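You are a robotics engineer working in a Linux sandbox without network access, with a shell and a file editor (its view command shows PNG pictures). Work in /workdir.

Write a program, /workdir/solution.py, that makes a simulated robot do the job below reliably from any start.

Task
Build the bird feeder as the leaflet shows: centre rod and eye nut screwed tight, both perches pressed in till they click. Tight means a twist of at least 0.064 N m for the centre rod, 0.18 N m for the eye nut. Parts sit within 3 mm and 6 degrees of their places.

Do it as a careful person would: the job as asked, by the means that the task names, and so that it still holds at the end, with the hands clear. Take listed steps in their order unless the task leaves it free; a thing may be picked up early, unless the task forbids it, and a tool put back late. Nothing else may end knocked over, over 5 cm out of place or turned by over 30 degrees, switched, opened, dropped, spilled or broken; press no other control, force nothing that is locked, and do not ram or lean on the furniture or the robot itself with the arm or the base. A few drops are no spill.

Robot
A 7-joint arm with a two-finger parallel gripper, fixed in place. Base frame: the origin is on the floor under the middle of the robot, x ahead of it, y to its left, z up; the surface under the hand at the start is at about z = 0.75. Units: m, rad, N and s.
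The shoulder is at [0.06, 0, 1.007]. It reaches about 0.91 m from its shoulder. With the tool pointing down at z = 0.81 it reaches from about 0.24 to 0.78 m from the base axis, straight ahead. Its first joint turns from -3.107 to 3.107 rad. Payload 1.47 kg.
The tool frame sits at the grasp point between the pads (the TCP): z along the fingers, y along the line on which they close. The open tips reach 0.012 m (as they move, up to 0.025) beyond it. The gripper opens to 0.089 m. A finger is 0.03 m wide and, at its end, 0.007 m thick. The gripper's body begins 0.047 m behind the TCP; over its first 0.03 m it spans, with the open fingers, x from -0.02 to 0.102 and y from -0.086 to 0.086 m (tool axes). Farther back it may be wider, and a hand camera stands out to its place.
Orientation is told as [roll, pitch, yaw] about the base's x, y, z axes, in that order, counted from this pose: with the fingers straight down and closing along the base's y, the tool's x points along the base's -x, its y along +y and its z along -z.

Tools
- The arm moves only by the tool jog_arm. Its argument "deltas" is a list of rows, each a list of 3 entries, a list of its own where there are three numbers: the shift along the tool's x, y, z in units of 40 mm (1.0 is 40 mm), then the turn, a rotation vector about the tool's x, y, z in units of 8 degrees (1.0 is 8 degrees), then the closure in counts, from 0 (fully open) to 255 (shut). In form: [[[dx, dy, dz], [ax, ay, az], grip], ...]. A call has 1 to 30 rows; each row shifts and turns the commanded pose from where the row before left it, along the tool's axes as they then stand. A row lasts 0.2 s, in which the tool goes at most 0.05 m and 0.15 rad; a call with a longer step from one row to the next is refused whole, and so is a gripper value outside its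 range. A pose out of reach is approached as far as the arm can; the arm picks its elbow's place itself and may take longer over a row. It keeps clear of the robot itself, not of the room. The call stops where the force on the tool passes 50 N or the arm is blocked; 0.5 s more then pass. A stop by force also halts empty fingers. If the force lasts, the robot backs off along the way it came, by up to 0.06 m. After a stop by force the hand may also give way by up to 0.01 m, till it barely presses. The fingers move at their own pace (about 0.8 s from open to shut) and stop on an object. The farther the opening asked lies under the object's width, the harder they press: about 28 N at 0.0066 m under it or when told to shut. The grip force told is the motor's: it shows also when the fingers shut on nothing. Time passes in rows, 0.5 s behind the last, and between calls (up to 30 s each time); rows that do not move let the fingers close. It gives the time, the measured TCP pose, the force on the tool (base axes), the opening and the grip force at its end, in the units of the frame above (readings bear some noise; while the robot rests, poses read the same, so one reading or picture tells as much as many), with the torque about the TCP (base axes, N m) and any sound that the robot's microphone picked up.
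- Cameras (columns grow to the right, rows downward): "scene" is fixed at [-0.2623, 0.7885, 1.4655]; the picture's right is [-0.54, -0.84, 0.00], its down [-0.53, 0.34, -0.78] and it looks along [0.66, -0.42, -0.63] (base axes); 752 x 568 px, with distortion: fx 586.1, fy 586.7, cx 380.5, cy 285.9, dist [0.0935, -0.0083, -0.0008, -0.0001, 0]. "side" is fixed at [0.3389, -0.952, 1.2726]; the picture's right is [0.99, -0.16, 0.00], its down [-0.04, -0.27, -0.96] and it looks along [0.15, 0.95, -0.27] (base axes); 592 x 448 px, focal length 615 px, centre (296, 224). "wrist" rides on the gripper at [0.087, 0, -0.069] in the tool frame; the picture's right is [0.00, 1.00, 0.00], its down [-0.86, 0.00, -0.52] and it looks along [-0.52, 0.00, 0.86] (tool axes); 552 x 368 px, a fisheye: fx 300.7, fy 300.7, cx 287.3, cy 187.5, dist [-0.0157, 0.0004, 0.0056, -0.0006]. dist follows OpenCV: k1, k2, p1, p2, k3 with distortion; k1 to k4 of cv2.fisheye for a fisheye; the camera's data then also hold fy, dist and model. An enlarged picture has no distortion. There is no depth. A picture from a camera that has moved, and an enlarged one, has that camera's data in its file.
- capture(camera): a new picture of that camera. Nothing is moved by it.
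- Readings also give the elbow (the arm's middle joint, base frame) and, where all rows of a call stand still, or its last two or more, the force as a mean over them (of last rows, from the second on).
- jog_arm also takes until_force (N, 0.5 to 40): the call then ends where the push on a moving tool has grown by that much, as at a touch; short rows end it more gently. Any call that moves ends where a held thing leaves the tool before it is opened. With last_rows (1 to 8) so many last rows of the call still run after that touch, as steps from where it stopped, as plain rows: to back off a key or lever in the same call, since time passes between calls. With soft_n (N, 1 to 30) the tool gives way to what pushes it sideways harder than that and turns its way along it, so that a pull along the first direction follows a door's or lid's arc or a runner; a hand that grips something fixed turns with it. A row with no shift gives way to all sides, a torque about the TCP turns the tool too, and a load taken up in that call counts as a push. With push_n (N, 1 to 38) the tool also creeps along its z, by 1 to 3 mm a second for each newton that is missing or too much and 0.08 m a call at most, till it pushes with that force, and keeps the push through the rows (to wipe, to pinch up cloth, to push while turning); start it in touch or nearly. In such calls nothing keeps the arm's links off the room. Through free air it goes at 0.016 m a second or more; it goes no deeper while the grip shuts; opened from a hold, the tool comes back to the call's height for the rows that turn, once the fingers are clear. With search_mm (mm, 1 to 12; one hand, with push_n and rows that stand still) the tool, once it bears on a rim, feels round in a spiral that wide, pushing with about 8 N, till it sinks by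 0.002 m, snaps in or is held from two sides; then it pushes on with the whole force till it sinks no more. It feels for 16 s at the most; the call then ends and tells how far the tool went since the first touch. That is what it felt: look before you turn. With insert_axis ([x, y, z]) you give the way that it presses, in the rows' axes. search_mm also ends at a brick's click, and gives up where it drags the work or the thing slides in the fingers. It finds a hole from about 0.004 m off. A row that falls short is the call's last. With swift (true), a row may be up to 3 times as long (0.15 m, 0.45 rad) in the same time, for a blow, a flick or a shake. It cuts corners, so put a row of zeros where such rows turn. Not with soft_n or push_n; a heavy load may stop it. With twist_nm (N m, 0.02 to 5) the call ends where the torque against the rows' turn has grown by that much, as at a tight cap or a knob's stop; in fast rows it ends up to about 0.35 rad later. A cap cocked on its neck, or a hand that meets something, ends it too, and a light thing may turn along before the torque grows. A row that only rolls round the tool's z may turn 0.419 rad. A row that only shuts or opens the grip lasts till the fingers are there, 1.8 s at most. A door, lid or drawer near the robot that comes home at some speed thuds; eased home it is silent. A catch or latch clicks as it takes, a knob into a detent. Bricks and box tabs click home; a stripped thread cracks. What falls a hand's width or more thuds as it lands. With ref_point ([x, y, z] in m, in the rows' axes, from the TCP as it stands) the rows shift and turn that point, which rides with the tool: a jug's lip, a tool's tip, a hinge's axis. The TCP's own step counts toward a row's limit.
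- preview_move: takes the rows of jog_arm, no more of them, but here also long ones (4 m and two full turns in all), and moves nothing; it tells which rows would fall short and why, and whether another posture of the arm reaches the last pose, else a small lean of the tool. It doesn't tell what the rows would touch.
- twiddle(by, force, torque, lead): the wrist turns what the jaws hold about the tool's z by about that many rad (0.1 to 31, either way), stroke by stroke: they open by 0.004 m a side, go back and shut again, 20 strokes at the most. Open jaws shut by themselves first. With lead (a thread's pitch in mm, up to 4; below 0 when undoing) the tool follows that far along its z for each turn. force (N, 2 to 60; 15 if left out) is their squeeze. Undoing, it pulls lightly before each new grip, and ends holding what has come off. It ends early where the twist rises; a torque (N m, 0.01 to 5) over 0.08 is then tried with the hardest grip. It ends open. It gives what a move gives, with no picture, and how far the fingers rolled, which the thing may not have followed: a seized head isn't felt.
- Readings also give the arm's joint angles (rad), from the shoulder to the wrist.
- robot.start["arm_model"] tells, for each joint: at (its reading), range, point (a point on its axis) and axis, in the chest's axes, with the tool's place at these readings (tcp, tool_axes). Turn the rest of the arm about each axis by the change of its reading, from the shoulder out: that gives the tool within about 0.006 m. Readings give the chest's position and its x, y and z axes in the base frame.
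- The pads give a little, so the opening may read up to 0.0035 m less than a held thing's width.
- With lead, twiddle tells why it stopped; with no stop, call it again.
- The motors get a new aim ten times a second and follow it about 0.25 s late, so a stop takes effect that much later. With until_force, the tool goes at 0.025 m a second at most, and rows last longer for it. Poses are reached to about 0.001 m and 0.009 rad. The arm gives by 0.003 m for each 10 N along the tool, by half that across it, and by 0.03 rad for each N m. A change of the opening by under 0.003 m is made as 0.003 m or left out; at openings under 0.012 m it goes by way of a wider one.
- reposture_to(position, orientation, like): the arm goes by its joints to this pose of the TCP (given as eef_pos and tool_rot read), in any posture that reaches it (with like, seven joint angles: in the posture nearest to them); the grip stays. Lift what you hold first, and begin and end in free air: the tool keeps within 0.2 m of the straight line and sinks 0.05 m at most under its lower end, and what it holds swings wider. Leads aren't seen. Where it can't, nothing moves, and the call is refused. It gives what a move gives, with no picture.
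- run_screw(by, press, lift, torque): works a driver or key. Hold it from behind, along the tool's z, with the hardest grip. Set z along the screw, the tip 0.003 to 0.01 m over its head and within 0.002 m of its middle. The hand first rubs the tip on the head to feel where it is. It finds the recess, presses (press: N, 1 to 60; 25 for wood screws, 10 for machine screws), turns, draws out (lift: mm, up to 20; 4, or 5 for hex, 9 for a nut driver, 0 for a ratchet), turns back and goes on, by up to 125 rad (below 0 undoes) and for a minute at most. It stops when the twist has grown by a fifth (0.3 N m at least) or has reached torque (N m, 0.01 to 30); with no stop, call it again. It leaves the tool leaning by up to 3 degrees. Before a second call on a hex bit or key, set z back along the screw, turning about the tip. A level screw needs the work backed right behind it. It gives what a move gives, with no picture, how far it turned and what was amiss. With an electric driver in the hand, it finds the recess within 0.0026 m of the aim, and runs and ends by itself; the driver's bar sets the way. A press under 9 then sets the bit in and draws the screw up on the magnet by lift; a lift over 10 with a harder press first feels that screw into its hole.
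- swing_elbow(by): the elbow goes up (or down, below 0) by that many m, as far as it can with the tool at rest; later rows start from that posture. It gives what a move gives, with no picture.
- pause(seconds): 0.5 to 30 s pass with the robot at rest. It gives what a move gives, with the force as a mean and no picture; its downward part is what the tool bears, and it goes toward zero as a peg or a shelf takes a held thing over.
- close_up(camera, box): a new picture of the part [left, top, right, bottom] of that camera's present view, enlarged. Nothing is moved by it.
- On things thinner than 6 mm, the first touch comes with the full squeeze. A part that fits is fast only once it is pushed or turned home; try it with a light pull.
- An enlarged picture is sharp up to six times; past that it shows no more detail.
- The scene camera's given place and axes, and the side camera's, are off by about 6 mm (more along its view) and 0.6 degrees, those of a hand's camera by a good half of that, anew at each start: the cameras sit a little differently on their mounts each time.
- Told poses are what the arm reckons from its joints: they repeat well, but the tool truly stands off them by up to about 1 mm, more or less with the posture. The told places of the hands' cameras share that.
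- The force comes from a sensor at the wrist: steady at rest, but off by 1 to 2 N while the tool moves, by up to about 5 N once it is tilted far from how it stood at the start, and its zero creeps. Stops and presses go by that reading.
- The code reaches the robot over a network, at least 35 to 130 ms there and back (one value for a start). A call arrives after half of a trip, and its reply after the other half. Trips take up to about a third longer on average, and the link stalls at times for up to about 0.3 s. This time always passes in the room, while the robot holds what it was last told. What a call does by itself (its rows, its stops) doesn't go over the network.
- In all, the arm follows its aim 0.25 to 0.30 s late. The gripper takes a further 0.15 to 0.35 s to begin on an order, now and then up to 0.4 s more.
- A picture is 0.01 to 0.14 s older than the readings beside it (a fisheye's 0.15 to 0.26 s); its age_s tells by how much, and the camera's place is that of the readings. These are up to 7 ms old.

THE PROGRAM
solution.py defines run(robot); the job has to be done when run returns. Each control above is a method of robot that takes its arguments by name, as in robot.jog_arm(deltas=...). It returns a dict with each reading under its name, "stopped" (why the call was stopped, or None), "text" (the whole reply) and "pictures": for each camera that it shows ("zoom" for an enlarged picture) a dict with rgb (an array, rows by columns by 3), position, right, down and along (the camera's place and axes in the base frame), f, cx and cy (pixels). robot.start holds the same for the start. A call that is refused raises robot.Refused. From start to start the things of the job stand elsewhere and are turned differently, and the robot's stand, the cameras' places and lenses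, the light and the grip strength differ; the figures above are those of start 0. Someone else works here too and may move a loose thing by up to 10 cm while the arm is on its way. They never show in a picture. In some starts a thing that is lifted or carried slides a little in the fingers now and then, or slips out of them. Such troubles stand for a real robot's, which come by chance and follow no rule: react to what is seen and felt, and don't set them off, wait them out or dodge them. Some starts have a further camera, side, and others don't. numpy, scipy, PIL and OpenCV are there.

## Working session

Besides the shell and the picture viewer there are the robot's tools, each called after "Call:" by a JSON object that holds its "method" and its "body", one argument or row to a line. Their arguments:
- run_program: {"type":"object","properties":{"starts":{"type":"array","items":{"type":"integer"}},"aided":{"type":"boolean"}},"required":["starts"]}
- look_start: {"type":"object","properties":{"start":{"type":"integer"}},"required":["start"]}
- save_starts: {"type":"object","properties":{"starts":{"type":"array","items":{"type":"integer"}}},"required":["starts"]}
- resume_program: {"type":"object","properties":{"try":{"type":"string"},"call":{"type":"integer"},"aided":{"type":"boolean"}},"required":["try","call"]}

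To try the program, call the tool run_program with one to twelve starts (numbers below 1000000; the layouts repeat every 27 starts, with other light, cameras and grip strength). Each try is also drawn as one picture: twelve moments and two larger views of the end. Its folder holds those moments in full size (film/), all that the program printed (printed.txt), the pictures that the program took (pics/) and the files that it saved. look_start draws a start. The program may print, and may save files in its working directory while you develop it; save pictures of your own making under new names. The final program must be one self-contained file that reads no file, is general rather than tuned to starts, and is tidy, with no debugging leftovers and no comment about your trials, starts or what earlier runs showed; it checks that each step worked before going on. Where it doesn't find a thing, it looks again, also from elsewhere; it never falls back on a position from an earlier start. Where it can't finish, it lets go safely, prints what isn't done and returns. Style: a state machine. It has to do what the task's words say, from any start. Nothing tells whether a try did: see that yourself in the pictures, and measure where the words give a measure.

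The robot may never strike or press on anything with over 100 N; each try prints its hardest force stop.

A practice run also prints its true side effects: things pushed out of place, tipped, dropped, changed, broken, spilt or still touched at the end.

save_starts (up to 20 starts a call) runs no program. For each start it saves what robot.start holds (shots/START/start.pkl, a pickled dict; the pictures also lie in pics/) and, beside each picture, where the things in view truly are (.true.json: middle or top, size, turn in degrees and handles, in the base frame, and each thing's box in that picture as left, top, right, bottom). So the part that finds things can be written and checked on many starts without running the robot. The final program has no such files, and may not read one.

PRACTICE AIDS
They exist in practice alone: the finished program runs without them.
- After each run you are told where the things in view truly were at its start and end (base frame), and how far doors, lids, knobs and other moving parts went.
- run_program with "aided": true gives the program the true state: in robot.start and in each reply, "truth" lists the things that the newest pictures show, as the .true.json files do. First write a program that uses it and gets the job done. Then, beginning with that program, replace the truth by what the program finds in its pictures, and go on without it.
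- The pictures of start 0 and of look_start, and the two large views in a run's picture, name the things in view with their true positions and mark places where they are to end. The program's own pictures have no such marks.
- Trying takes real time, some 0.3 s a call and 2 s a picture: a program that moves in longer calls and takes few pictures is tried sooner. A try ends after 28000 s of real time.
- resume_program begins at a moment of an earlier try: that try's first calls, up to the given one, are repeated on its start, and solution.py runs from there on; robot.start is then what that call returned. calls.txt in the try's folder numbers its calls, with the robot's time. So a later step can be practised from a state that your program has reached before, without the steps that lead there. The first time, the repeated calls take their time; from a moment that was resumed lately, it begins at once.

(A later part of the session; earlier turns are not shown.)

```bash
cd /workdir/dev; ls -la . src; wc -l src/*; df -h /workdir | tail -1; ls /workdir
```

```text
.:
total 140
drwxr-xr-x 4 agent agent 4096 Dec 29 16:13 .
drwxr-xr-x 8 agent agent 4096 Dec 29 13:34 ..
-rw-r--r-- 1 agent agent 2791 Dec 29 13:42 core.py
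-rw-r--r-- 1 agent agent 4271 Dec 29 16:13 harness.py
-rwxr-xr-x 1 agent agent  878 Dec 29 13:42 mk.py
-rw-r--r-- 1 agent agent  834 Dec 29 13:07 mont.py
drwxr-xr-x 3 agent agent 4096 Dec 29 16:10 old
-rw-r--r-- 1 agent agent 2000 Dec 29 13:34 probe_survey.py
-rw-r--r-- 1 agent agent  526 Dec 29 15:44 sb.py
-rw-r--r-- 1 agent agent  508 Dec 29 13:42 sh.py
-rw-r--r-- 1 agent agent  706 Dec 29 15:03 slides.py
drwxr-xr-x 2 agent agent 4096 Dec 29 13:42 src
-rw-r--r-- 1 agent agent  445 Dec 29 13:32 t1.py
-rw-r--r-- 1 agent agent 1042 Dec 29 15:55 t10.py
-rw-r--r-- 1 agent agent  302 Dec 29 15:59 t11.py
-rw-r--r-- 1 agent agent 2028 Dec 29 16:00 t12.py
-rw-r--r-- 1 agent agent  804 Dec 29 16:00 t13.py
-rw-r--r-- 1 agent agent 2292 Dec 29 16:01 t14.py
-rw-r--r-- 1 agent agent 1305 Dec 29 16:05 t15.py
-rw-r--r-- 1 agent agent  727 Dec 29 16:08 t16.py
-rw-r--r-- 1 agent agent  824 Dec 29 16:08 t17.py
-rw-r--r-- 1 agent agent 1468 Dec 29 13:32 t2.py
-rw-r--r-- 1 agent agent  282 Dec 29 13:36 t3.py
-rw-r--r-- 1 agent agent  673 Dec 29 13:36 t4.py
-rw-r--r-- 1 agent agent  632 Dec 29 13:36 t5.py
-rw-r--r-- 1 agent agent 1616 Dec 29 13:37 t6.py
-rw-r--r-- 1 agent agent 1299 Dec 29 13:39 t7.py
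-rw-r--r-- 1 agent agent 1576 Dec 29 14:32 t8.py
-rw-r--r-- 1 agent agent  628 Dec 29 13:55 t9.py
-rw-r--r-- 1 agent agent  343 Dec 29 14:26 x0.py
-rw-r--r-- 1 agent agent 2217 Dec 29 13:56 x1.py
-rw-r--r-- 1 agent agent  269 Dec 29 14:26 x2.py
-rw-r--r-- 1 agent agent 1999 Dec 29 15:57 x3.py
-rw-r--r-- 1 agent agent   14 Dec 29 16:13 x4.py

src:
total 124
drwxr-xr-x 2 agent agent  4096 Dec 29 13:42 .
drwxr-xr-x 4 agent agent  4096 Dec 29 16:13 ..
-rw-r--r-- 1 agent agent  9065 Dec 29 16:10 a_geometry.py
-rw-r--r-- 1 agent agent 12827 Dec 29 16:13 b_shapes.py
-rw-r--r-- 1 agent agent 11754 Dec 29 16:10 c_vision.py
-rw-r--r-- 1 agent agent  9522 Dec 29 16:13 d_arm.py
-rw-r--r-- 1 agent agent 10780 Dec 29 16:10 e_find.py
-rw-r--r-- 1 agent agent  5191 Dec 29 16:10 f_world.py
-rw-r--r-- 1 agent agent  7383 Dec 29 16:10 g_eyes.py
-rw-r--r-- 1 agent agent  6360 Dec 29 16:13 h_plan.py
-rw-r--r-- 1 agent agent 27348 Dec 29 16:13 i_build.py
   255 src/a_geometry.py
   262 src/b_shapes.py
   225 src/c_vision.py
   213 src/d_arm.py
   178 src/e_find.py
   120 src/f_world.py
   131 src/g_eyes.py
   131 src/h_plan.py
   541 src/i_build.py
  2056 total
/dev/vda        252G  8.6G   73G  11% /
__pycache__
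dev
pics
runs
shots
solution.py
start0
```

```bash
cd /workdir/dev; cat src/a_geometry.py src/b_shapes.py
```

```text
"""Builds the bird feeder of the leaflet with one arm, a hand camera and a wrist force sensor.

Lengths are in mm and poses are 4 x 4 matrices; only the class Arm speaks the robot's units.
"""
import collections
import contextlib
import functools
import itertools

import cv2
import numpy as np
from scipy.ndimage import gaussian_filter1d
from scipy.optimize import least_squares
from scipy.spatial import ConvexHull
from scipy.spatial.transform import Rotation

# ----------------------------------------------------------------------------------------------
# Geometry
# ----------------------------------------------------------------------------------------------
X, Y, Z = np.eye(3)
rad = np.radians


def unit(vector):
    return np.asarray(vector, float) / (np.linalg.norm(vector) + 1e-12)


def shift(x, y=None, z=None):
    pose = np.eye(4)
    pose[:3, 3] = x if y is None else (x, y, z)
    return pose


def turn(rotation_vector):
    pose = np.eye(4)
    pose[:3, :3] = cv2.Rodrigues(np.asarray(rotation_vector, float))[0]
    return pose


def frame(origin, y_axis, z_axis):
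    """The pose with this origin and z axis whose y axis is nearest to y_axis."""
    pose = shift(origin)
    z_axis = unit(z_axis)
    x_axis = unit(np.cross(y_axis, z_axis))
    pose[:3, :3] = np.column_stack([x_axis, np.cross(z_axis, x_axis), z_axis])
    return pose


def motion(six):
    """A small motion from three shifts and a rotation vector."""
    return shift(six[:3]) @ turn(six[3:])


def inverse(pose):
    result = np.eye(4)
    result[:3, :3] = pose[:3, :3].T
    result[:3, 3] = -pose[:3, :3].T @ pose[:3, 3]
    return result


def apply(pose, points):
    return np.asarray(points, float) @ pose[:3, :3].T + pose[:3, 3]


def rotation_vector(pose):
    return Rotation.from_matrix(pose[:3, :3]).as_rotvec()


def difference(a, b):
    """The motion, as six numbers in a's axes, that takes pose a to pose b."""
    step = inverse(a) @ b
    return np.concatenate([step[:3, 3], rotation_vector(step)])


def apart(a, b):
    """The distance and the angle between two poses."""
    six = difference(a, b)
    return np.linalg.norm(six[:3]), np.linalg.norm(six[3:])


def between(a, b, share):
    return a @ motion(difference(a, b) * share)


def steps(waypoints, length, angle):
    """The poses along straight lines through the waypoints, no farther apart than this length and angle."""
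    path = [waypoints[0]]
    for start, goal in itertools.pairwise(waypoints):
        count = max(1, int(np.ceil(max(np.divide(apart(start, goal), (length, angle))) - 1e-6)))
        path += [between(start, goal, (k + 1) / count) for k in range(count)]
    return path


def raised(pose, height):
    return shift(0, 0, height) @ pose


def heading(vector):
    return np.arctan2(vector[1], vector[0])


def pointing(azimuth, slant):
    """The direction that is so far off straight down, towards an azimuth."""
    return np.array([np.cos(azimuth) * np.sin(slant), np.sin(azimuth) * np.sin(slant), -np.cos(slant)])


def about(point, rotation_vector):
    """A turn about a point."""
    return shift(point) @ turn(rotation_vector) @ shift(-np.asarray(point, float))


def angle_between(a, b):
    return np.arccos(np.clip(unit(a) @ unit(b), -1, 1))


def ring(centre, radius, axis=Z, count=24):
    angles = np.arange(count) * 2 * np.pi / count
    axes = frame(centre, Y if abs(axis[1]) < 0.9 else X, axis)
    return apply(axes, np.column_stack([np.cos(angles), np.sin(angles), 0 * angles]) * radius)


def rectangle(x, y, z, length, width):
    signs = np.array([(-1, -1, 0), (1, -1, 0), (1, 1, 0), (-1, 1, 0)])
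    return signs * (length / 2, width / 2, 0) + (x, y, z)


def ball(centre, radius):
    return np.concatenate([ring(centre, radius, axis, 8) for axis in (X, Y, Z)])


def within(points, low, high, margin):
    margin = max(margin, 0)
    return points[((points > low - margin) & (points < high + margin)).all(1)]


class Solid:
    """A convex body."""

    def __init__(self, corners):
        hull = ConvexHull(corners)
        self.corners = hull.points[hull.vertices]
        planes = np.unique(hull.equations.round(5), axis=0)
        self.normals, self.offsets = planes[:, :3], planes[:, 3]
        self.low, self.high = self.corners.min(0), self.corners.max(0)
        self.centre = (self.low + self.high) / 2
        self.radius = np.linalg.norm(self.corners - self.centre, axis=1).max()
        self.edges = [hull.points[np.delete(face, k)]
                      for index, face in enumerate(hull.simplices) for k, other in enumerate(hull.neighbors[index])
                      if index < other and hull.equations[index, :3] @ hull.equations[other, :3] < 0.9999]

    def distance(self, points):
        """A lower bound of the distance of points, negative inside."""
        return (points @ self.normals.T + self.offsets).max(1)

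    def hides(self, eye, points, skin):
        """Whether the body, grown by skin, cuts the lines from the eye to the points."""
        start = self.normals @ eye + self.offsets - skin
        slope = (points - eye) @ self.normals.T
        cut = -start / np.where(np.abs(slope) < 1e-9, 1e-9, slope)
        enter = np.where(slope <= -1e-9, cut, 0).max(1)
        leave = np.minimum(np.where(slope > -1e-9, cut, 1).min(1), 1)
        return enter < leave


class Shape:
    """A rigid thing: convex solids, and the straight and round outlines that a camera sees."""

    def __init__(self):
        self.solids, self.lines, self.tubes = [], [], []

    def loop(self, points):
        self.lines += list(zip(points, np.roll(points, -1, axis=0)))
        return self

    def hull(self, *corners):
        self.solids.append(Solid(np.concatenate(corners)))
        return self

    def prism(self, outline, sweep, drawn=True):
        outline = np.asarray(outline, float)
        if drawn:
            self.loop(outline).loop(outline + sweep)
            self.lines += list(zip(outline, outline + sweep))
        return self.hull(outline, outline + sweep)

    def box(self, x, y, z, length, width, height, drawn=True):
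        return self.prism(rectangle(x, y, z, length, width), height * Z, drawn)

    def cylinder(self, a, b, radius, ends=True):
        a, b = np.asarray(a, float), np.asarray(b, float)
        self.tubes.append((a, b, radius))
        if ends:
            self.loop(ring(a, radius, unit(b - a), 32)).loop(ring(b, radius, unit(b - a), 32))
        return self.prism(ring(a, radius, unit(b - a), 16 if radius > 5 else 8), b - a, drawn=False)

    def corners(self):
        return np.concatenate([solid.corners for solid in self.solids])

    def bounds(self):
        return self.corners.min(0), self.corners.max(0)

    @property
    def centre(self):
        return np.mean(self.bounds, axis=0)

    def cloud(self):
        """Points along the edges of the solids."""
        return np.concatenate([np.linspace(a, b, int(np.linalg.norm(b - a) / 2.5) + 2)
                               for solid in self.solids for a, b in solid.edges])

    def distance(self, points, limit):
        """The least distance of the points, counted up to the limit."""
        points = within(points, *self.bounds, limit)
        for solid in self.solids if len(points) else ():
            near = within(points, solid.low, solid.high, limit)
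            if len(near):
                limit = min(limit, solid.distance(near).min())
        return limit

    def room(self, other, pose, limit):
        """The distance to another shape that stands at this pose, counted up to the limit."""
        corners = apply(pose, other.corners)
        if (corners.min(0) > self.bounds[1] + limit).any() or (corners.max(0) < self.bounds[0] - limit).any():
            return limit
        limit = self.distance(apply(pose, other.cloud), limit)
        return other.distance(apply(inverse(pose), self.cloud), limit) if limit > 0 else limit

    def hides(self, eye, points, skin):
        hidden = np.zeros(len(points), bool)
        rays = points - eye
        rays /= np.linalg.norm(rays, axis=1, keepdims=True)
        for solid in self.solids:
            way = solid.centre - eye
            near = way @ way - (rays @ way) ** 2 < (solid.radius + 2 * abs(skin)) ** 2
            if near.any():
                hidden[near] |= solid.hides(eye, points[near], skin)
        return hidden

    def outline(self, eye):
        """The lines of the shape with the flanks of its tubes, as seen from the eye."""
        lines = list(self.lines)
        for a, b, radius in self.tubes:
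            axis = unit(b - a)
            out = eye - a - axis * ((eye - a) @ axis)
            lean = min(radius / (np.linalg.norm(out) + 1e-9), 1.0)
            if lean < 0.8:
                for side in (-1, 1):
                    flank = lean * unit(out) + side * np.sqrt(1 - lean ** 2) * np.cross(axis, unit(out))
                    lines.append((a + radius * flank, b + radius * flank))
        return np.array(lines, float)


# ----------------------------------------------------------------------------------------------
# The kit and the gripper. The board's frame lies on its top, under the middle of the feeder floor;
# x points to the rack of the trough boards. A part's frame lies in the middle of its foot.
# ----------------------------------------------------------------------------------------------
FLOOR_TOP = 18.0
TABLE_TOP = -12.0
GROOVE_LIP = 97.8
WIDE_OPEN = 88.8
SIDES = (-1, 1)
DOWN = turn(np.pi * Y)
HALF_TURN = turn(np.pi * Z)


def floor_shape():
    shape = Shape().box(0, 0, 0, 240, 190, FLOOR_TOP, drawn=False)
    shape.loop(rectangle(0, 0, FLOOR_TOP, 240.6, 190.6)).loop(rectangle(0, 0, FLOOR_TOP, 88.4, 36.4))
    for side in SIDES:
        shape.loop(rectangle(side * 56, 0, FLOOR_TOP, 12.4, 60.4))
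        shape.loop(rectangle(0, side * 59, FLOOR_TOP, 124.4, 6.4))
        shape.loop(ring((side * 94, 0, FLOOR_TOP), 17.2, count=36))
    return shape


def fittings_shape():
    """The racks, rests, pegs and fences on the board, and the clips on the floor."""
    shape = Shape().box(-295, -10, 0, 106, 75, 15.3).box(-295, 103, 0, 122, 58, 13.5).box(300, -115, 0, 138, 58, 11)
    shape.box(-175, 40, 0, 5, 5, 8, drawn=False)
    for side in SIDES:
        shape.box(side * 127, 0, 0, 11.6, 113.6, 8.3).box(0, side * 102, 0, 144, 11.6, 8.3)
        for other in SIDES:
            shape.box(side * 50, other * 84.2, FLOOR_TOP, 5.5, 15.9, 14)
            shape.box(310 + side * 50, -27 + other * 18, 0, 6, 17, 14, drawn=False)
    return shape


def leaflet_shape():
    """The leaflet on its easel, with the middle of its foot as origin."""
    top = 300 * np.array([0, np.sin(rad(30)), np.cos(rad(30))])
    face = np.array([(-211, 0, 0), (211, 0, 0), top + 211 * X, top - 211 * X])
    return Shape().loop(face).hull(face, face[2:] * (1, 1.3, 0))


def rod_shape():
    shape = Shape().cylinder((0, 0, 0), (0, 0, 105), 5.9).cylinder((0, 0, 105), (0, 0, 146), 3, ends=False)
    return shape.loop(ring((0, 0, 147), 2.25, count=12))


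def across_y(x, profile):
    """The outline, at this x, of which the profile gives the half with y above zero."""
    return [(x, y, z) for y, z in profile] + [(x, -y, z) for y, z in profile[::-1]]


def wedge_shape():
    return Shape().prism(across_y(-44, [(18, 0), (18, 21.5), (8, 36)]), 88 * X).loop(ring((0, 0, 36), 6.5))


def gable_shape():
    shape = Shape().prism(across_y(-6, [(45, 12), (45, 86.5), (8, 108)]), 12 * X).box(0, 0, 0, 12, 60, 12)
    for side in SIDES:
        shape.loop(np.array([(6, side * y, z) for y, z in [(32.15, 25.4), (35.85, 25.4), (35.85, 91.8), (32.15, 94)]]))
    return shape


def cup_shape():
    return Shape().cylinder((0, 0, 0), (0, 0, 32), 17).loop(ring((0, 0, 32), 15, count=32))


def roof_shape():
    shape = Shape().box(0, 0, 33, 164, 16, 24, drawn=False).loop(rectangle(0, 0, 57, 164, 16))
    for side in SIDES:
        plate = [(8, 39.2), (64, 6.7), (63.6, 0), (8, 32.8)]
        shape.prism([(-82, side * y, z) for y, z in plate], 164 * X)
        shape.lines += [((end * 82, side * 8, 39.2), (end * 82, side * 8, 57)) for end in SIDES]
    return shape.loop(ring((0, 0, 57), 3.4, count=12))


def nut_shape():
    shape = Shape().cylinder((0, 0, 0), (0, 0, 16), 9)
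    bends = ring((0, 0, 30.3), 13.6, Y, 12)
    for a, b in zip(bends, np.roll(bends, 1, axis=0)):
        shape.cylinder(a, b, 2.8, ends=False)
    return shape.loop(ring((0, 0, 0), 3, count=12))


def tip_depth(gap):
    """How far the finger tips reach beyond the tool's origin."""
    return np.sqrt(55 ** 2 - (gap / 2 - 9) ** 2) - 30.1


@functools.cache
def hand_shape(gap):
    """The gripper with its camera and the wrist, in the tool's frame."""
    shape = Shape()
    swing = turn(-X * (np.arcsin((gap / 2 - 9) / 55) + np.arcsin(9 / 55)))
    finger, knuckle = shift(0, gap / 2, tip_depth(gap)), shift(0, 35, -91) @ swing
    links = [(finger, 16, [(0, 0), (6.3, 0), (6.3, -39), (0, -39)]),
             (finger, 8, [(6, -6), (13.2, -8.3), (13.2, -40), (6, -40)]),
             (finger, 14, [(5, -40), (14, -41), (16.5, -44), (16.5, -52), (5, -52)]),
             (finger, 10, [(11, -41), (13, -41), (25, -55), (32, -57), (32, -67), (20, -67)]),
             (knuckle, 6, [(-14, 58), (16, 55), (17, 49), (7, 0), (-7, 0)]),
             (shift(0, 20, -76) @ swing, 14, [(-14, 54), (-4, 54), (6, 0), (-6, 0)])]
    for pose, half_width, profile in links:
        outline = apply(pose, [(-half_width, y, z) for y, z in profile])
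        for side in SIDES:
            shape.prism(outline * (1, side, 1), 2 * half_width * X, drawn=False)
    shape.hull(rectangle(4.5, 0, -47, 49, 104), rectangle(0, 0, -155, 74, 104))
    shape.box(-43.5, 0, -120, 23, 60, 40, drawn=False)
    shape.hull(rectangle(92, 0, -66, 34, 26), rectangle(92, 0, -100, 34, 26), rectangle(37, 0, -122, 6, 26))
    shape.hull(ring((0, 0, -155), 54, count=8), ring((0, 0, -215), 54, count=8))
    return shape.hull(ring((0, 0, -215), 54, count=8), ring((0, 0, -250), 90, count=8), ring((0, 0, -330), 90, count=8))


FLOOR, FITTINGS, LEAFLET = floor_shape(), fittings_shape(), leaflet_shape()
BOARD = Shape().box(0, -5, TABLE_TOP, 820, 330, -TABLE_TOP)


Grip = collections.namedtuple("Grip", "pose width cost skew", defaults=[np.eye(4)])


def grips(across, width, point, lean=0, depth=0.0, aside=0.0, cost=0.0):
    """The two tool poses, in a part's frame, whose pads close along `across` on a point.

    The point lies `depth` behind the tips and `aside` off the pads' middle. Without lean (degrees), the
    fingers point down the part's z, or along its x if they close along z.
    """
    upright = frame(point, across, -Z if abs(across[2]) < 0.5 else X)
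    pose = upright @ turn(Y * rad(lean)) @ shift(aside, 0, depth - tip_depth(width))
    return [Grip(pose, width, cost), Grip(pose @ HALF_TURN, width, cost)]


def corner_grips(across, width, corner, lean, cost=0.0):
    """Grips by the place of the pads' lowest corner, or without lean by the middle of their tips."""
    return grips(across, width, corner, lean, aside=16 * np.sign(lean), cost=cost)


def joined(lists):
    return [item for items in lists for item in items]


class Kind:
    """A sort of part: its shape and colour, the turns that leave it alike, how it rests, and its grips."""

    def __init__(self, shape, colour, twins, rests, grips):
        self.shape, self.colour, self.twins, self.grips = shape, colour, twins, grips
        self.rests = [raised(rest, -apply(rest, shape.corners)[:, 2].min()) for rest in rests]

    def headings(self, rest, count):
        """A resting pose turned about the vertical, in all the ways that differ."""
        poses = []
        for pose in turns_about(Z, count):
            if not any(self.error(pose @ rest, other)[1] < 0.01 for other in poses):
                poses.append(pose @ rest)
        return poses

    def error(self, pose, place):
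        """How far the part's middle is from that of a place, and how much it is turned from it."""
        likeness = max(np.trace(place[:3, :3].T @ pose[:3, :3] @ twin[:3, :3]) for twin in self.twins)
        distance = np.linalg.norm(apply(pose, self.shape.centre) - apply(place, self.shape.centre))
        return distance, np.arccos(np.clip((likeness - 1) / 2, -1, 1))


def turns_about(axis, count):
    return [turn(axis * 2 * np.pi * k / count) for k in range(count)]


UPRIGHT, ON_SIDE = np.eye(4), turn(X * rad(90))

ROD = Kind(rod_shape(), "grey", turns_about(Z, 24), [UPRIGHT], grips(Y, 12, (0, 0, 80)))

WEDGE_RESTS = [UPRIGHT, turn(-Y * rad(90)), ON_SIDE, turn(X * rad(124.6)), DOWN]
WEDGE = Kind(wedge_shape(), "wood", turns_about(Z, 2), WEDGE_RESTS, joined(
    [corner_grips(Y, 36, (x, 0, 6.5), lean, cost=x / 60) for x in (22, 30, 37) for lean in (15, 25, 35, 45)]
    + [grips(Y, 36, (x, 0, 6), cost=x / 40) for x in (0, 25)]
    + [grips(Y, 36, (x, 0, 14), lean, depth=6, cost=1) for x, lean in ((24, 70), (24, 90), (24, 135), (0, 180))]
    + [grips(Z, 36, (x, 0, 18), side * lean, depth=depth, cost=1)
       for side in SIDES for x, lean, depth in ((-24, 45, 4), (-24, 60, 4), (0, 90, 2), (0, 90, 8))]))

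GABLE = Kind(gable_shape(), "wood", [UPRIGHT], [UPRIGHT], joined(
    grips(X, 12, (0, y, z), lean, cost=abs(y) / 60 + (z - 80) / 30)
    for y in (-18, 0, 18) for z in (80, 86, 92) for lean in (-20, 0, 20)))

PANE = Kind(Shape().box(0, 0, 0, 107, 3, 60), "blue", turns_about(Z, 2), [UPRIGHT], joined(
    corner_grips(Y, 3, (x, 0, z), lean, cost=abs(x) / 60 + (z - 40) / 20)
    for x in (0, 14, 22, 28) for z in (40, 45, 50) for lean in (0, 12, 24, 36)))

TROUGH = Kind(Shape().box(0, 0, 0, 124, 6, 28), "green", turns_about(Z, 2), [UPRIGHT], joined(
    grips(Y, 6, (x, 0, 10 + 16 * np.sin(rad(lean))), lean, cost=(x - 66) / 4)
    for x in (66, 68, 70) for lean in (15, 20, 25, 30)))

OTHER_END = shift(0, 0, 32) @ DOWN
CUP = Kind(cup_shape(), "gold", turns_about(Z, 24), [UPRIGHT, ON_SIDE, DOWN], joined(
    [grips(Y, 34, (0, 0, 14))]
    + [corner_grips(Y, 34, (x, 0, 11.5), lean, cost=0.3)
       for x, lean in ((15, 15), (13, 28), (11, 36), (8, 45), (5, 54), (3, 62))]
    + [grips(Y, 34, (0, 0, 16), lean, depth=depth) for lean, depth in ((90, 9), (135, 4), (180, 4))]
    + [grips(Z, 32, (0, 0, 16), depth=9, cost=0.5)]))

PERCH = Kind(Shape().cylinder(-85 * X, 85 * X, 4.5), "wood",
             [half @ roll for half in turns_about(Z, 2) for roll in turns_about(X, 36)], [UPRIGHT],
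             grips(Y, 9, (0, 0, 0), depth=6) + grips(Y, 9, (0, 0, 0), depth=3.5, cost=1))
FINGERTIPS = grips(X, 0, (0, 0, 0), depth=-4.5) + grips(Y, 0, (0, 0, 0), depth=-4.5, cost=2)

ROOF = Kind(roof_shape(), "green", turns_about(Z, 2), [UPRIGHT], [
    grip._replace(skew=about(41.5 * Z, X * rad(skew)))
    for x in (0, 20, 40, 60) for lean in (0, 12, 24, 36) for skew in (0, -7, 7, -14, 14)
    for grip in corner_grips(Y, 16, (x, 0, 41.5), lean, cost=x / 40 + abs(skew) / 2)])

NUT_RESTS = [UPRIGHT, turn(X * rad(102.5)), ON_SIDE] + [ON_SIDE @ turn(Z * rad(side * 27)) for side in SIDES]
NUT = Kind(nut_shape(), "gold", turns_about(Z, 2), NUT_RESTS, joined(
    [grips(Y, 5.6, (0, 0, 19))]
    + [grips(X, 32.8, (0, 0, 30.3), lean, depth=edge, aside=edge - 16, cost=5 - edge)
       for lean in (35, 42, 50, 58, 65) for edge in (3.2, 4, 5)]
    + [grips((np.cos(roll), np.sin(roll), 0), 18, (0, 0, -3), 90, depth=3.5) for roll in rad([-15, 0, 15])]))


class Part:
    """One part: where it is to end, and where it is thought to be, both in the board's frame.

    On its way down it can first touch at `entry` above its place, and it is let go at `release` above it.
    A part with a thread is tight at `twist`, in N m.
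    """

    def __init__(self, name, kind, place, entry, release=0.0, rack=None, twist=0.0):
        self.name, self.kind, self.shape = name, kind, kind.shape
        self.place, self.release, self.rim, self.twist = place, release, entry - release, twist
        self.pose = self.rack = rack
        self.fast = not twist and kind is not PERCH
        self.fitted = self.doubted = False

    def offset(self):
        return apply(self.pose, self.shape.centre) - apply(self.place, self.shape.centre)

    def near_place(self):
        return np.linalg.norm(self.offset()[:2]) < 15

    def engaged(self):
        """Whether it has been put on its thread or its clips."""
        return np.linalg.norm(self.offset()[:2]) < 4 and self.offset()[2] < self.release + 3

    def sits(self):
        distance, angle = self.kind.error(self.pose, self.place)
        return distance < 2.4 and angle < rad(5)


def kit():
    """The parts in the leaflet's order."""
    return [Part("centre rod", ROD, shift(0, 0, 6.5), 15, 6, rack=shift(-175, -105, 0), twist=0.064),
            Part("seed wedge", WEDGE, shift(0, 0, 6), 147, 7),
            Part("first gable wall", GABLE, shift(56, 0, 6) @ HALF_TURN, 12, rack=shift(-255, -10, 4) @ HALF_TURN),
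            Part("second gable wall", GABLE, shift(-56, 0, 6), 12, rack=shift(-335, -10, 4)),
            Part("first pane", PANE, shift(0, 34, 32), 69, rack=shift(-295, 83, 4)),
            Part("second pane", PANE, shift(0, -34, 32), 69, rack=shift(-295, 123, 4)),
            Part("first trough board", TROUGH, shift(0, 59, 6), 12, 5, rack=shift(300, -95, 4)),
            Part("second trough board", TROUGH, shift(0, -59, 6), 12, 5, rack=shift(300, -135, 4)),
            Part("first seed cup", CUP, shift(94, 0, 6), 12, 1),
            Part("second seed cup", CUP, shift(-94, 0, 6), 12, 1),
            Part("first perch", PERCH, shift(0, 84.2, 30.5), 6.5, 3.5, rack=shift(310, -9, 12.5)),
            Part("second perch", PERCH, shift(0, -84.2, 30.5), 6.5, 3.5, rack=shift(310, -45, 12.5)),
            Part("roof", ROOF, shift(0, 0, 82.3), 38),
            Part("eye nut", NUT, shift(0, 0, 139.5), 14, 6, twist=0.18)]
```

```bash
cd /workdir/dev; cat src/c_vision.py src/d_arm.py
```

```text
# ----------------------------------------------------------------------------------------------
# Fitting shapes to pictures
# ----------------------------------------------------------------------------------------------
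class View:
    """A picture without distortion, the pose of its camera, and the things that block its sight."""

    def __init__(self, picture, correction=np.eye(4), blockers=()):
        self.rgb, self.focal, self.centre = picture["rgb"], picture["f"], np.array([picture["cx"], picture["cy"]])
        if "dist" in picture:
            self.straighten(picture)
        self.told = frame(np.array(picture["position"]) * 1000, picture["down"], picture["along"])
        self.pose = self.told @ correction
        self.blockers = list(blockers)
        self.size = np.array(self.rgb.shape[1::-1])
        self.smooth = cv2.GaussianBlur(self.rgb.astype(np.float32), (0, 0), 0.8)
        self.tones = np.log(self.smooth + 25)

    def straighten(self, picture):
        fisheye = picture.get("model") == "fisheye"
        size = np.array(self.rgb.shape[1::-1])
        lens = np.array([[self.focal, 0, self.centre[0]], [0, picture["fy"], self.centre[1]], [0, 0, 1]])
        if fisheye:
            self.centre, rest = self.focal * np.tan(np.array([self.centre, size - self.centre]) / self.focal)
            size = (self.centre + rest).astype(int)
        flat = np.array([[self.focal, 0, self.centre[0]], [0, self.focal, self.centre[1]], [0, 0, 1]])
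        maps = (cv2.fisheye if fisheye else cv2).initUndistortRectifyMap(
            lens, np.array(picture["dist"], float), np.eye(3), flat, size.tolist(), cv2.CV_32FC1)
        self.rgb = cv2.remap(self.rgb, *maps, cv2.INTER_LINEAR, borderMode=cv2.BORDER_REPLICATE)

    @property
    def eye(self):
        return self.pose[:3, 3]

    def project(self, points):
        local = apply(inverse(self.pose), points)
        return local[..., :2] / np.maximum(local[..., 2:], 1.0) * self.focal + self.centre

    def shows(self, pixels, margin=0):
        return ((pixels >= margin) & (pixels <= self.size - 1 - margin)).all(-1)

    def colours(self, points):
        """The colours that the picture has at these points; nan where it does not show them."""
        pixels = self.project(points)
        columns, rows = np.moveaxis(np.clip(pixels.round(), 0, self.size - 1).astype(int), -1, 0)
        return np.where(self.shows(pixels)[..., None], self.smooth[rows, columns], np.nan)

    def rays(self, pixels):
        flat = (np.asarray(pixels, float) - self.centre) / self.focal
        return np.concatenate([flat, np.ones_like(flat[..., :1])], -1) @ self.pose[:3, :3].T

    def on_level(self, pixels, height):
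        """Where the rays through these pixels meet a level plane."""
        rays = self.rays(pixels)
        return self.eye + rays * ((height - self.eye[2]) / np.minimum(rays[..., 2:], -1e-3))

    def hidden(self, points, others=(), skin=1.0):
        hidden = np.zeros(len(points), bool)
        for shape, pose in [*self.blockers, *others]:
            back = inverse(pose)
            hidden |= shape.hides(apply(back, self.eye), apply(back, points), skin)
        return hidden

    def silhouette(self, shape, pose):
        mask = np.zeros(self.rgb.shape[:2], np.uint8)
        place = inverse(self.pose) @ pose
        for solid in shape.solids:
            corners = apply(place, solid.corners)
            corners = corners[corners[:, 2] > 8]
            if len(corners) > 2:
                pixels = np.clip(corners[:, :2] / corners[:, 2:] * self.focal + self.centre, -8000, 8000)
                cv2.fillConvexPoly(mask, cv2.convexHull((4 * pixels).round().astype(np.int32)), 1, shift=2)
        return mask

    def tint(self, colour):
        """How much each pixel has of a colour, from 0 to 1."""
        red, green, blue = np.moveaxis(np.log(self.smooth + 6), -1, 0)
        warm, yellow = red - green, green - blue
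        margins = {"wood": [warm + yellow - 0.55, 2 * (warm - 0.14), 0.6 * warm + 0.45 - yellow],
                   "gold": [yellow - 0.6 * warm - 0.45, warm + 0.12],
                   "green": [yellow - warm - 0.55, -warm - 0.2],
                   "blue": [2 * (0.04 - yellow), -2 * warm],
                   "grey": [3 * (0.1 - np.abs(warm)), 3 * (0.12 - np.abs(yellow))]}[colour]
        return np.clip(0.5 + np.min(margins, axis=0) / 0.2, 0, 1)

    def reduced(self, focal):
        """The same view with no longer a focal length than this."""
        scale = min(1.0, focal / self.focal)
        rgb = cv2.resize(self.rgb, None, fx=scale, fy=scale, interpolation=cv2.INTER_AREA)
        cx, cy = (self.centre + 0.5) * scale - 0.5
        return View({"rgb": rgb, "f": self.focal * scale, "cx": cx, "cy": cy, "position": self.eye / 1000,
                     "down": self.pose[:3, 1], "along": self.pose[:3, 2]}, blockers=self.blockers)


Sighting = collections.namedtuple("Sighting", "pose share length")


def nudged(pose, six, pivot):
    """A pose after a small motion that is told in the axes of a pivot, which rides with it."""
    return pose @ pivot @ motion(six) @ inverse(pivot)


class Probes:
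    """Short scans across the visible outlines of a shape, and the edges that they meet."""

    SPACING = 7.0
    FAINT = 0.018

    def __init__(self, shape, pose, view, others, span, pivot=np.eye(4)):
        self.span = span
        eye = apply(inverse(pose), view.eye)
        lines = shape.outline(eye)
        ends = view.project(apply(pose, lines))
        counts = np.clip(np.linalg.norm(ends[:, 1] - ends[:, 0], axis=1) / self.SPACING, 1, 150).astype(int)
        index = np.repeat(np.arange(len(lines)), counts)
        share = np.concatenate([(np.arange(count) + 0.5) / count for count in counts])[:, None]
        points = lines[index, 0] * (1 - share) + lines[index, 1] * share
        pixels = view.project(apply(pose, points))
        keep = view.shows(pixels, 3)
        if keep.any():
            keep[keep] = ~shape.hides(eye, points[keep], -0.25) & ~view.hidden(apply(pose, points[keep]), others, 0.3)
        self.points, self.pixels, index = points[keep], pixels[keep], index[keep]
        along = ends[index, 1] - ends[index, 0]
        length = np.linalg.norm(along, axis=1, keepdims=True) + 1e-9
        self.worth = np.minimum(length[:, 0] / self.SPACING, 1.0)
        along /= length
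        self.across = along[:, ::-1] * (1, -1)
        self.slopes = np.zeros((len(index), 6))
        for k, step in enumerate(np.diag([0.01] * 3 + [1e-4] * 3)):
            moved = view.project(apply(nudged(pose, step, pivot), self.points))
            self.slopes[:, k] = ((moved - self.pixels) * self.across).sum(1) / step[k]
        self.strength = self.scan(view, along) if len(index) else np.zeros((0, 2 * span + 1))

    def scan(self, view, along):
        steps = np.arange(-self.span - 1, self.span + 2)[None, :, None]
        profile = 0
        for side in (-2.5, 0, 2.5):
            where = ((self.pixels + side * along)[:, None] + steps * self.across[:, None]).astype(np.float32)
            profile += cv2.remap(view.tones, where, None, cv2.INTER_LINEAR, borderMode=cv2.BORDER_REPLICATE) / 3
        change = (profile[:, 2:] - profile[:, :-2]) / 2
        grey = change.mean(2, keepdims=True)
        return np.sqrt(grey[..., 0] ** 2 + 4 * ((change - grey) ** 2).mean(2))

    def peaks(self):
        """For each scan, how much of an edge each pixel is, from 0 to 1."""
        strength = np.pad(self.strength, ((0, 0), (1, 1)), mode="edge")
        top = (self.strength > strength[:, :-2]) & (self.strength >= strength[:, 2:])
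        return top * self.strength ** 2 / (self.strength ** 2 + self.FAINT ** 2) * self.worth[:, None]

    def nearest(self, width):
        """The offset of the edge that each scan meets near its middle, and its weight."""
        peaks = self.peaks()
        steps = np.arange(-self.span, self.span + 1)
        best = np.clip((peaks * self.strength ** 0.5 * np.exp(-0.5 * (steps / width) ** 2)).argmax(1),
                       1, 2 * self.span - 1)
        rows = np.arange(len(best))
        low, mid, high = (self.strength[rows, best + k] for k in (-1, 0, 1))
        fine = np.clip(0.5 * (low - high) / np.minimum(low - 2 * mid + high, -1e-9), -0.5, 0.5)
        return steps[best] + fine, peaks[rows, best]


def search_edges(probes, spread, tries=2500):
    """The motion within the spread that puts the most scans on an edge."""
    span = probes[0].span
    peaks = np.concatenate([probe.peaks() for probe in probes])
    slopes = np.concatenate([probe.slopes for probe in probes])
    thin = len(peaks) // 500 + 1
    peaks, slopes = np.pad(peaks[::thin], ((0, 0), (1, 1))), slopes[::thin]
    rows = np.arange(len(peaks))
    chance = np.random.default_rng(0)
    moves, scale, blur = np.zeros((1, 6)), 0.5, max(span / 9, 1.2)
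    while True:
        blurred = gaussian_filter1d(peaks, blur, axis=1, mode="constant") * blur * 2.5
        blurred = np.tanh(1.3 * blurred)
        blurred[:, [0, -1]] = 0
        fresh = moves[chance.integers(len(moves), size=tries)] + chance.normal(size=(tries, 6)) * spread * scale
        moves = np.concatenate([moves, np.clip(fresh, -1.3 * spread, 1.3 * spread)])
        columns = np.clip(np.rint(moves @ slopes.T).astype(int) + span + 1, 0, 2 * span + 2)
        score = blurred[rows, columns].mean(1) - 0.008 * ((moves / (spread + 1e-9)) ** 2).sum(1)
        moves = moves[np.argsort(-score)[:20]]
        scale, blur, tries = scale * 0.4, max(blur * 0.6, 1.2), 800
        if scale < 0.02:
            return moves[0]


def fit(shape, pose, views, spread, others=(), pivot=np.eye(4), search=True):
    """Moves a shape, by about the spread (mm and degrees, about the pivot), till its outlines lie on edges.

    Returns the pose, the share of the visible outline that found an edge, and the length of that outline.
    """
    spread = np.concatenate([spread[:3], rad(spread[3:])])
    start = pose
    if not views:
        return Sighting(pose, 0.0, 0.0)
    if search:
        probes = [Probes(shape, pose, view, others, 2, pivot) for view in views]
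        sway = np.concatenate([np.linalg.norm(probe.slopes * spread, axis=1) for probe in probes])
        if len(sway) < 10:
            return Sighting(pose, 0.0, 0.0)
        span = int(np.clip(np.percentile(sway, 90) * 1.1, 5, 110))
        probes = [Probes(shape, pose, view, others, span, pivot) for view in views]
        pose = nudged(pose, search_edges(probes, spread), pivot)
    stiffness = 1 / (spread + 1e-6) ** 2
    for width in (3.0, 2.0, 1.5, 1.2, 1.2):
        probes = [Probes(shape, pose, view, others, 6, pivot) for view in views]
        if sum(len(probe.points) for probe in probes) < 10:
            return Sighting(pose, 0.0, 0.0)
        offsets, weights = np.concatenate([probe.nearest(width) for probe in probes], axis=1)
        slopes = np.concatenate([probe.slopes for probe in probes])
        step = settle(slopes, offsets, weights, 0.6 * width, stiffness, difference(start @ pivot, pose @ pivot))
        pose = nudged(pose, step, pivot)
    found = weights * np.exp(-0.5 * ((offsets - slopes @ step) / 1.5) ** 2)
    length = sum(probe.worth.sum() for probe in probes)
    return Sighting(pose, found.sum() / length, length)


def settle(slopes, offsets, weights, width, stiffness, strayed):
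    """The step that best explains the offsets, heedless of outliers and drawn back to where it began."""
    step = np.zeros(len(stiffness))
    for _ in range(4):
        trust = weights / (1 + ((offsets - slopes @ step) / width) ** 2) ** 2
        step = np.linalg.solve(slopes.T * trust @ slopes + np.diag(stiffness),
                               slopes.T * trust @ offsets - stiffness * strayed)
    return step


# ----------------------------------------------------------------------------------------------
# The arm
# ----------------------------------------------------------------------------------------------
class Setback(Exception):
    """A step did not go as planned."""


class Lost(Setback):
    """A part is not where it was thought to be."""


class Kinematics:
    """The arm's joint model, for telling which poses it reaches and how the wrist has to turn."""

    def __init__(self, start):
        model = start["arm_model"]
        chest = shift(np.array(start["chest position"]) * 1000)
        chest[:3, :3] = np.array(start["chest axes"]).T
        self.zero = np.array(model["at"])
        self.low, self.high = np.array(model["range"]).T
        self.points = apply(chest, np.array(model["point"]) * 1000)
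        self.axes = np.array([unit(chest[:3, :3] @ axis) for axis in model["axis"]])
        self.tool = chest @ frame(np.array(model["tcp"]) * 1000, *model["tool_axes"][1:])

    def forward(self, joints):
        """The tool's pose, and how it moves with each joint."""
        pose = np.eye(4)
        points, axes = np.empty((2, 7, 3))
        for k in range(7):
            points[k], axes[k] = apply(pose, self.points[k]), pose[:3, :3] @ self.axes[k]
            step = turn(self.axes[k] * (joints[k] - self.zero[k]))
            step[:3, 3] = self.points[k] - step[:3, :3] @ self.points[k]
            pose = pose @ step
        pose = pose @ self.tool
        return pose, np.vstack([np.cross(axes, pose[:3, 3] - points).T / 300, axes.T])

    def solve(self, pose, seed=None):
        """Joint angles with the elbow up that reach the pose with room to spare, or None."""
        if seed is None:
            bearing = heading(pose[:3, 3] - 250 * pose[:3, 2] - self.points[0])
            seed = np.array([bearing, 0.4, 0, 1.5, 0, 1.1, 0])
            seed[6] = rotation_vector(inverse(self.forward(seed)[0]) @ pose)[2]
        joints = np.array(seed, float)
        moving = [0, 1, 3, 4, 5, 6]
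        for _ in range(30):
            now, slopes = self.forward(joints)
            error = np.concatenate([(pose - now)[:3, 3] / 300, cv2.Rodrigues(pose[:3, :3] @ now[:3, :3].T)[0][:, 0]])
            if np.linalg.norm(error) < 1e-3:
                joints[6] = (joints[6] + np.pi) % (2 * np.pi) - np.pi
                roomy = (joints > self.low + 0.1).all() and (joints < self.high - 0.1).all()
                return joints if roomy and joints[3] > 0.6 and abs(joints[4]) < 2.0 else None
            slopes = slopes[:, moving]
            step = np.linalg.solve(slopes.T @ slopes + 1e-3 * np.eye(6), slopes.T @ error)
            joints[moving] += step * min(1.0, 0.5 / np.abs(step).max())
        return None


class Arm:
    """Moves the tool to poses and keeps the newest readings."""

    ROW_SHIFT, ROW_TURN, ROWS = 40.0, rad(8), 30

    def __init__(self, robot):
        self.robot = robot
        self.reply = robot.start
        self.kinematics = Kinematics(robot.start)
        self.aim = self.pose
        self.closure = 0
        self.still = True
        self.snapped = False

    @property
    def pose(self):
        pose = shift(np.array(self.reply["eef_pos"]) * 1000)
        pose[:3, :3] = Rotation.from_euler("xyz", self.reply["tool_rot"]).as_matrix()
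        return pose @ DOWN

    @property
    def gap(self):
        return self.reply["finger_gap"] * 1000

    @property
    def force(self):
        return np.array(self.reply.get("mean force", self.reply["wrist_force"]))

    @property
    def twist(self):
        return np.array(self.reply["moment"]) @ self.pose[:3, 2]

    @property
    def joints(self):
        return np.array(self.reply["joint angles"])

    def body(self):
        """The upper arm, the forearm and the hand, as shapes with their poses."""
        shoulder, elbow = self.kinematics.points[0], np.array(self.reply["elbow"]) * 1000
        links = Shape().cylinder(shoulder, elbow, 65).cylinder(elbow, apply(self.pose, -290 * Z), 70)
        return [(links, np.eye(4)), (hand_shape(round(self.gap)), self.pose)]

    def call(self, control, **arguments):
        try:
            self.reply = getattr(self.robot, control)(**arguments)
        except self.robot.Refused as refusal:
            raise Setback(f"{control} was refused: {refusal}") from refusal
        heard = " ".join(line for line in self.reply["text"].splitlines() if line.startswith("heard"))
        self.snapped |= "snap" in heard or "click" in heard
        if heard: trace(heard)
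        if "left the tool" in (self.reply["stopped"] or ""):
            self.aim, self.still = self.pose, False
            raise Lost("it slipped out of the fingers")
        return self.reply["stopped"]

    def follow(self, waypoints, step=35.0, swing=0.13, **options):
        """Goes straight from waypoint to waypoint. Returns why it stopped early, or None."""
        path = steps([self.aim, *waypoints], step, swing)
        for first in range(0, len(path) - 1, self.ROWS):
            piece = path[first:first + self.ROWS + 1]
            moves = [difference(a, b) for a, b in itertools.pairwise(piece)]
            rows = [[(move[:3] / self.ROW_SHIFT).tolist(), (move[3:] / self.ROW_TURN).tolist(), self.closure]
                    for move in moves]
            stopped = self.call("jog_arm", deltas=rows, **options)
            self.aim = piece[-1]
            self.still = apart(piece[-2], piece[-1])[0] + 100 * apart(piece[-2], piece[-1])[1] < 0.1
            if stopped:
                self.aim = self.nearest_on(piece)
                return stopped
        return None

    def nearest_on(self, path):
        """Where on a path that was cut short the commanded pose has stayed."""
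        pose = self.pose
        poses = [between(a, b, share) for a, b in itertools.pairwise(path) for share in np.linspace(0, 1, 21)]
        nearest = min(poses, key=lambda other: np.dot(apart(pose, other), (1, 100)))
        return nearest if np.dot(apart(pose, nearest), (1, 100)) < 4 else pose

    def move(self, *waypoints, step=35.0, **options):
        """Goes through free air."""
        stopped = self.follow(waypoints, step, **options)
        if stopped:
            raise Setback(f"the arm was stopped: {stopped}")
        distance, angle = apart(self.pose, self.aim)
        if distance > 1.5 or angle > 0.014:
            self.aim = self.pose
            if self.follow(waypoints[-1:], step, **options) or apart(self.pose, waypoints[-1])[0] > 4:
                self.aim = self.pose
                raise Setback("the arm does not reach its aim")

    def rise(self, height):
        """Goes straight up, as far as the arm reaches."""
        while height > 0 and self.kinematics.solve(raised(self.aim, height)) is None:
            height -= 5
        self.move(raised(self.aim, max(height, 0)), step=6)

    def rest(self, rows=2, **options):
        return self.follow([self.aim] * rows, **options)

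    def calm(self):
        """Lets the arm come to rest, for a picture or a reading."""
        if not self.still:
            self.rest(2)

    def trim(self):
        """Takes the measured pose as the commanded one; only in free air."""
        self.calm()
        self.aim = self.pose

    def feel_for_hole(self, reach):
        """Presses down and feels round in a spiral till what is held sinks in."""
        self.call("jog_arm", deltas=[[[0, 0, 0], [0, 0, 0], self.closure]] * 3, push_n=10, search_mm=reach,
                  insert_axis=(-self.pose[2, :3]).tolist())
        self.aim = self.pose

    def closure_for(self, gap):
        """Sets the opening that the next rows ask for."""
        self.closure = int(np.clip(round(255 * (1 - gap / WIDE_OPEN)), 0, 255))

    def set_gap(self, gap):
        self.closure_for(gap)
        self.rest(1)

    def untwist(self):
        """Brings an elbow that has drifted aside back over the arm, with the tool staying where it is."""
        pose = self.aim
        while abs(self.joints[2]) > 0.4:
            twist = self.joints[2]
            seed = self.joints - np.clip(twist, -0.5, 0.5) * np.array([-1, 0, 1, 0, 0, 0, 0])
            joints = self.kinematics.solve(pose, seed)
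            if joints is None or abs(joints - self.joints).max() > 1.2:
                return
            stopped = self.call("reposture_to", position=(pose[:3, 3] / 1000).tolist(), like=joints.tolist(),
                                orientation=Rotation.from_matrix((pose @ DOWN)[:3, :3]).as_euler("xyz").tolist())
            self.aim, self.still = self.pose, False
            if stopped:
                raise Setback(f"the arm was stopped: {stopped}")
            if abs(self.joints[2]) > abs(twist) - 0.1:
                return

    def route(self, start, goal):
        """A straight way on which the tool turns as the joints allow."""
        first, last = self.kinematics.solve(start), self.kinematics.solve(goal)
        if last is None:
            raise Setback("a pose is out of reach")
        first = self.joints if first is None else first
        first[6] += 2 * np.pi * round((self.joints[6] - first[6]) / (2 * np.pi)) * (start is self.aim)
        count = int(max(apart(start, goal)[0] / 35, np.abs(last - first)[4:].max() / 0.12)) + 1
        way = []
        for share in np.arange(1, count) / count:
            pose = self.kinematics.forward(first + share * (last - first))[0]
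            pose[:3, 3] = start[:3, 3] + share * (goal - start)[:3, 3]
            way.append(pose)
        return way + [goal]
```

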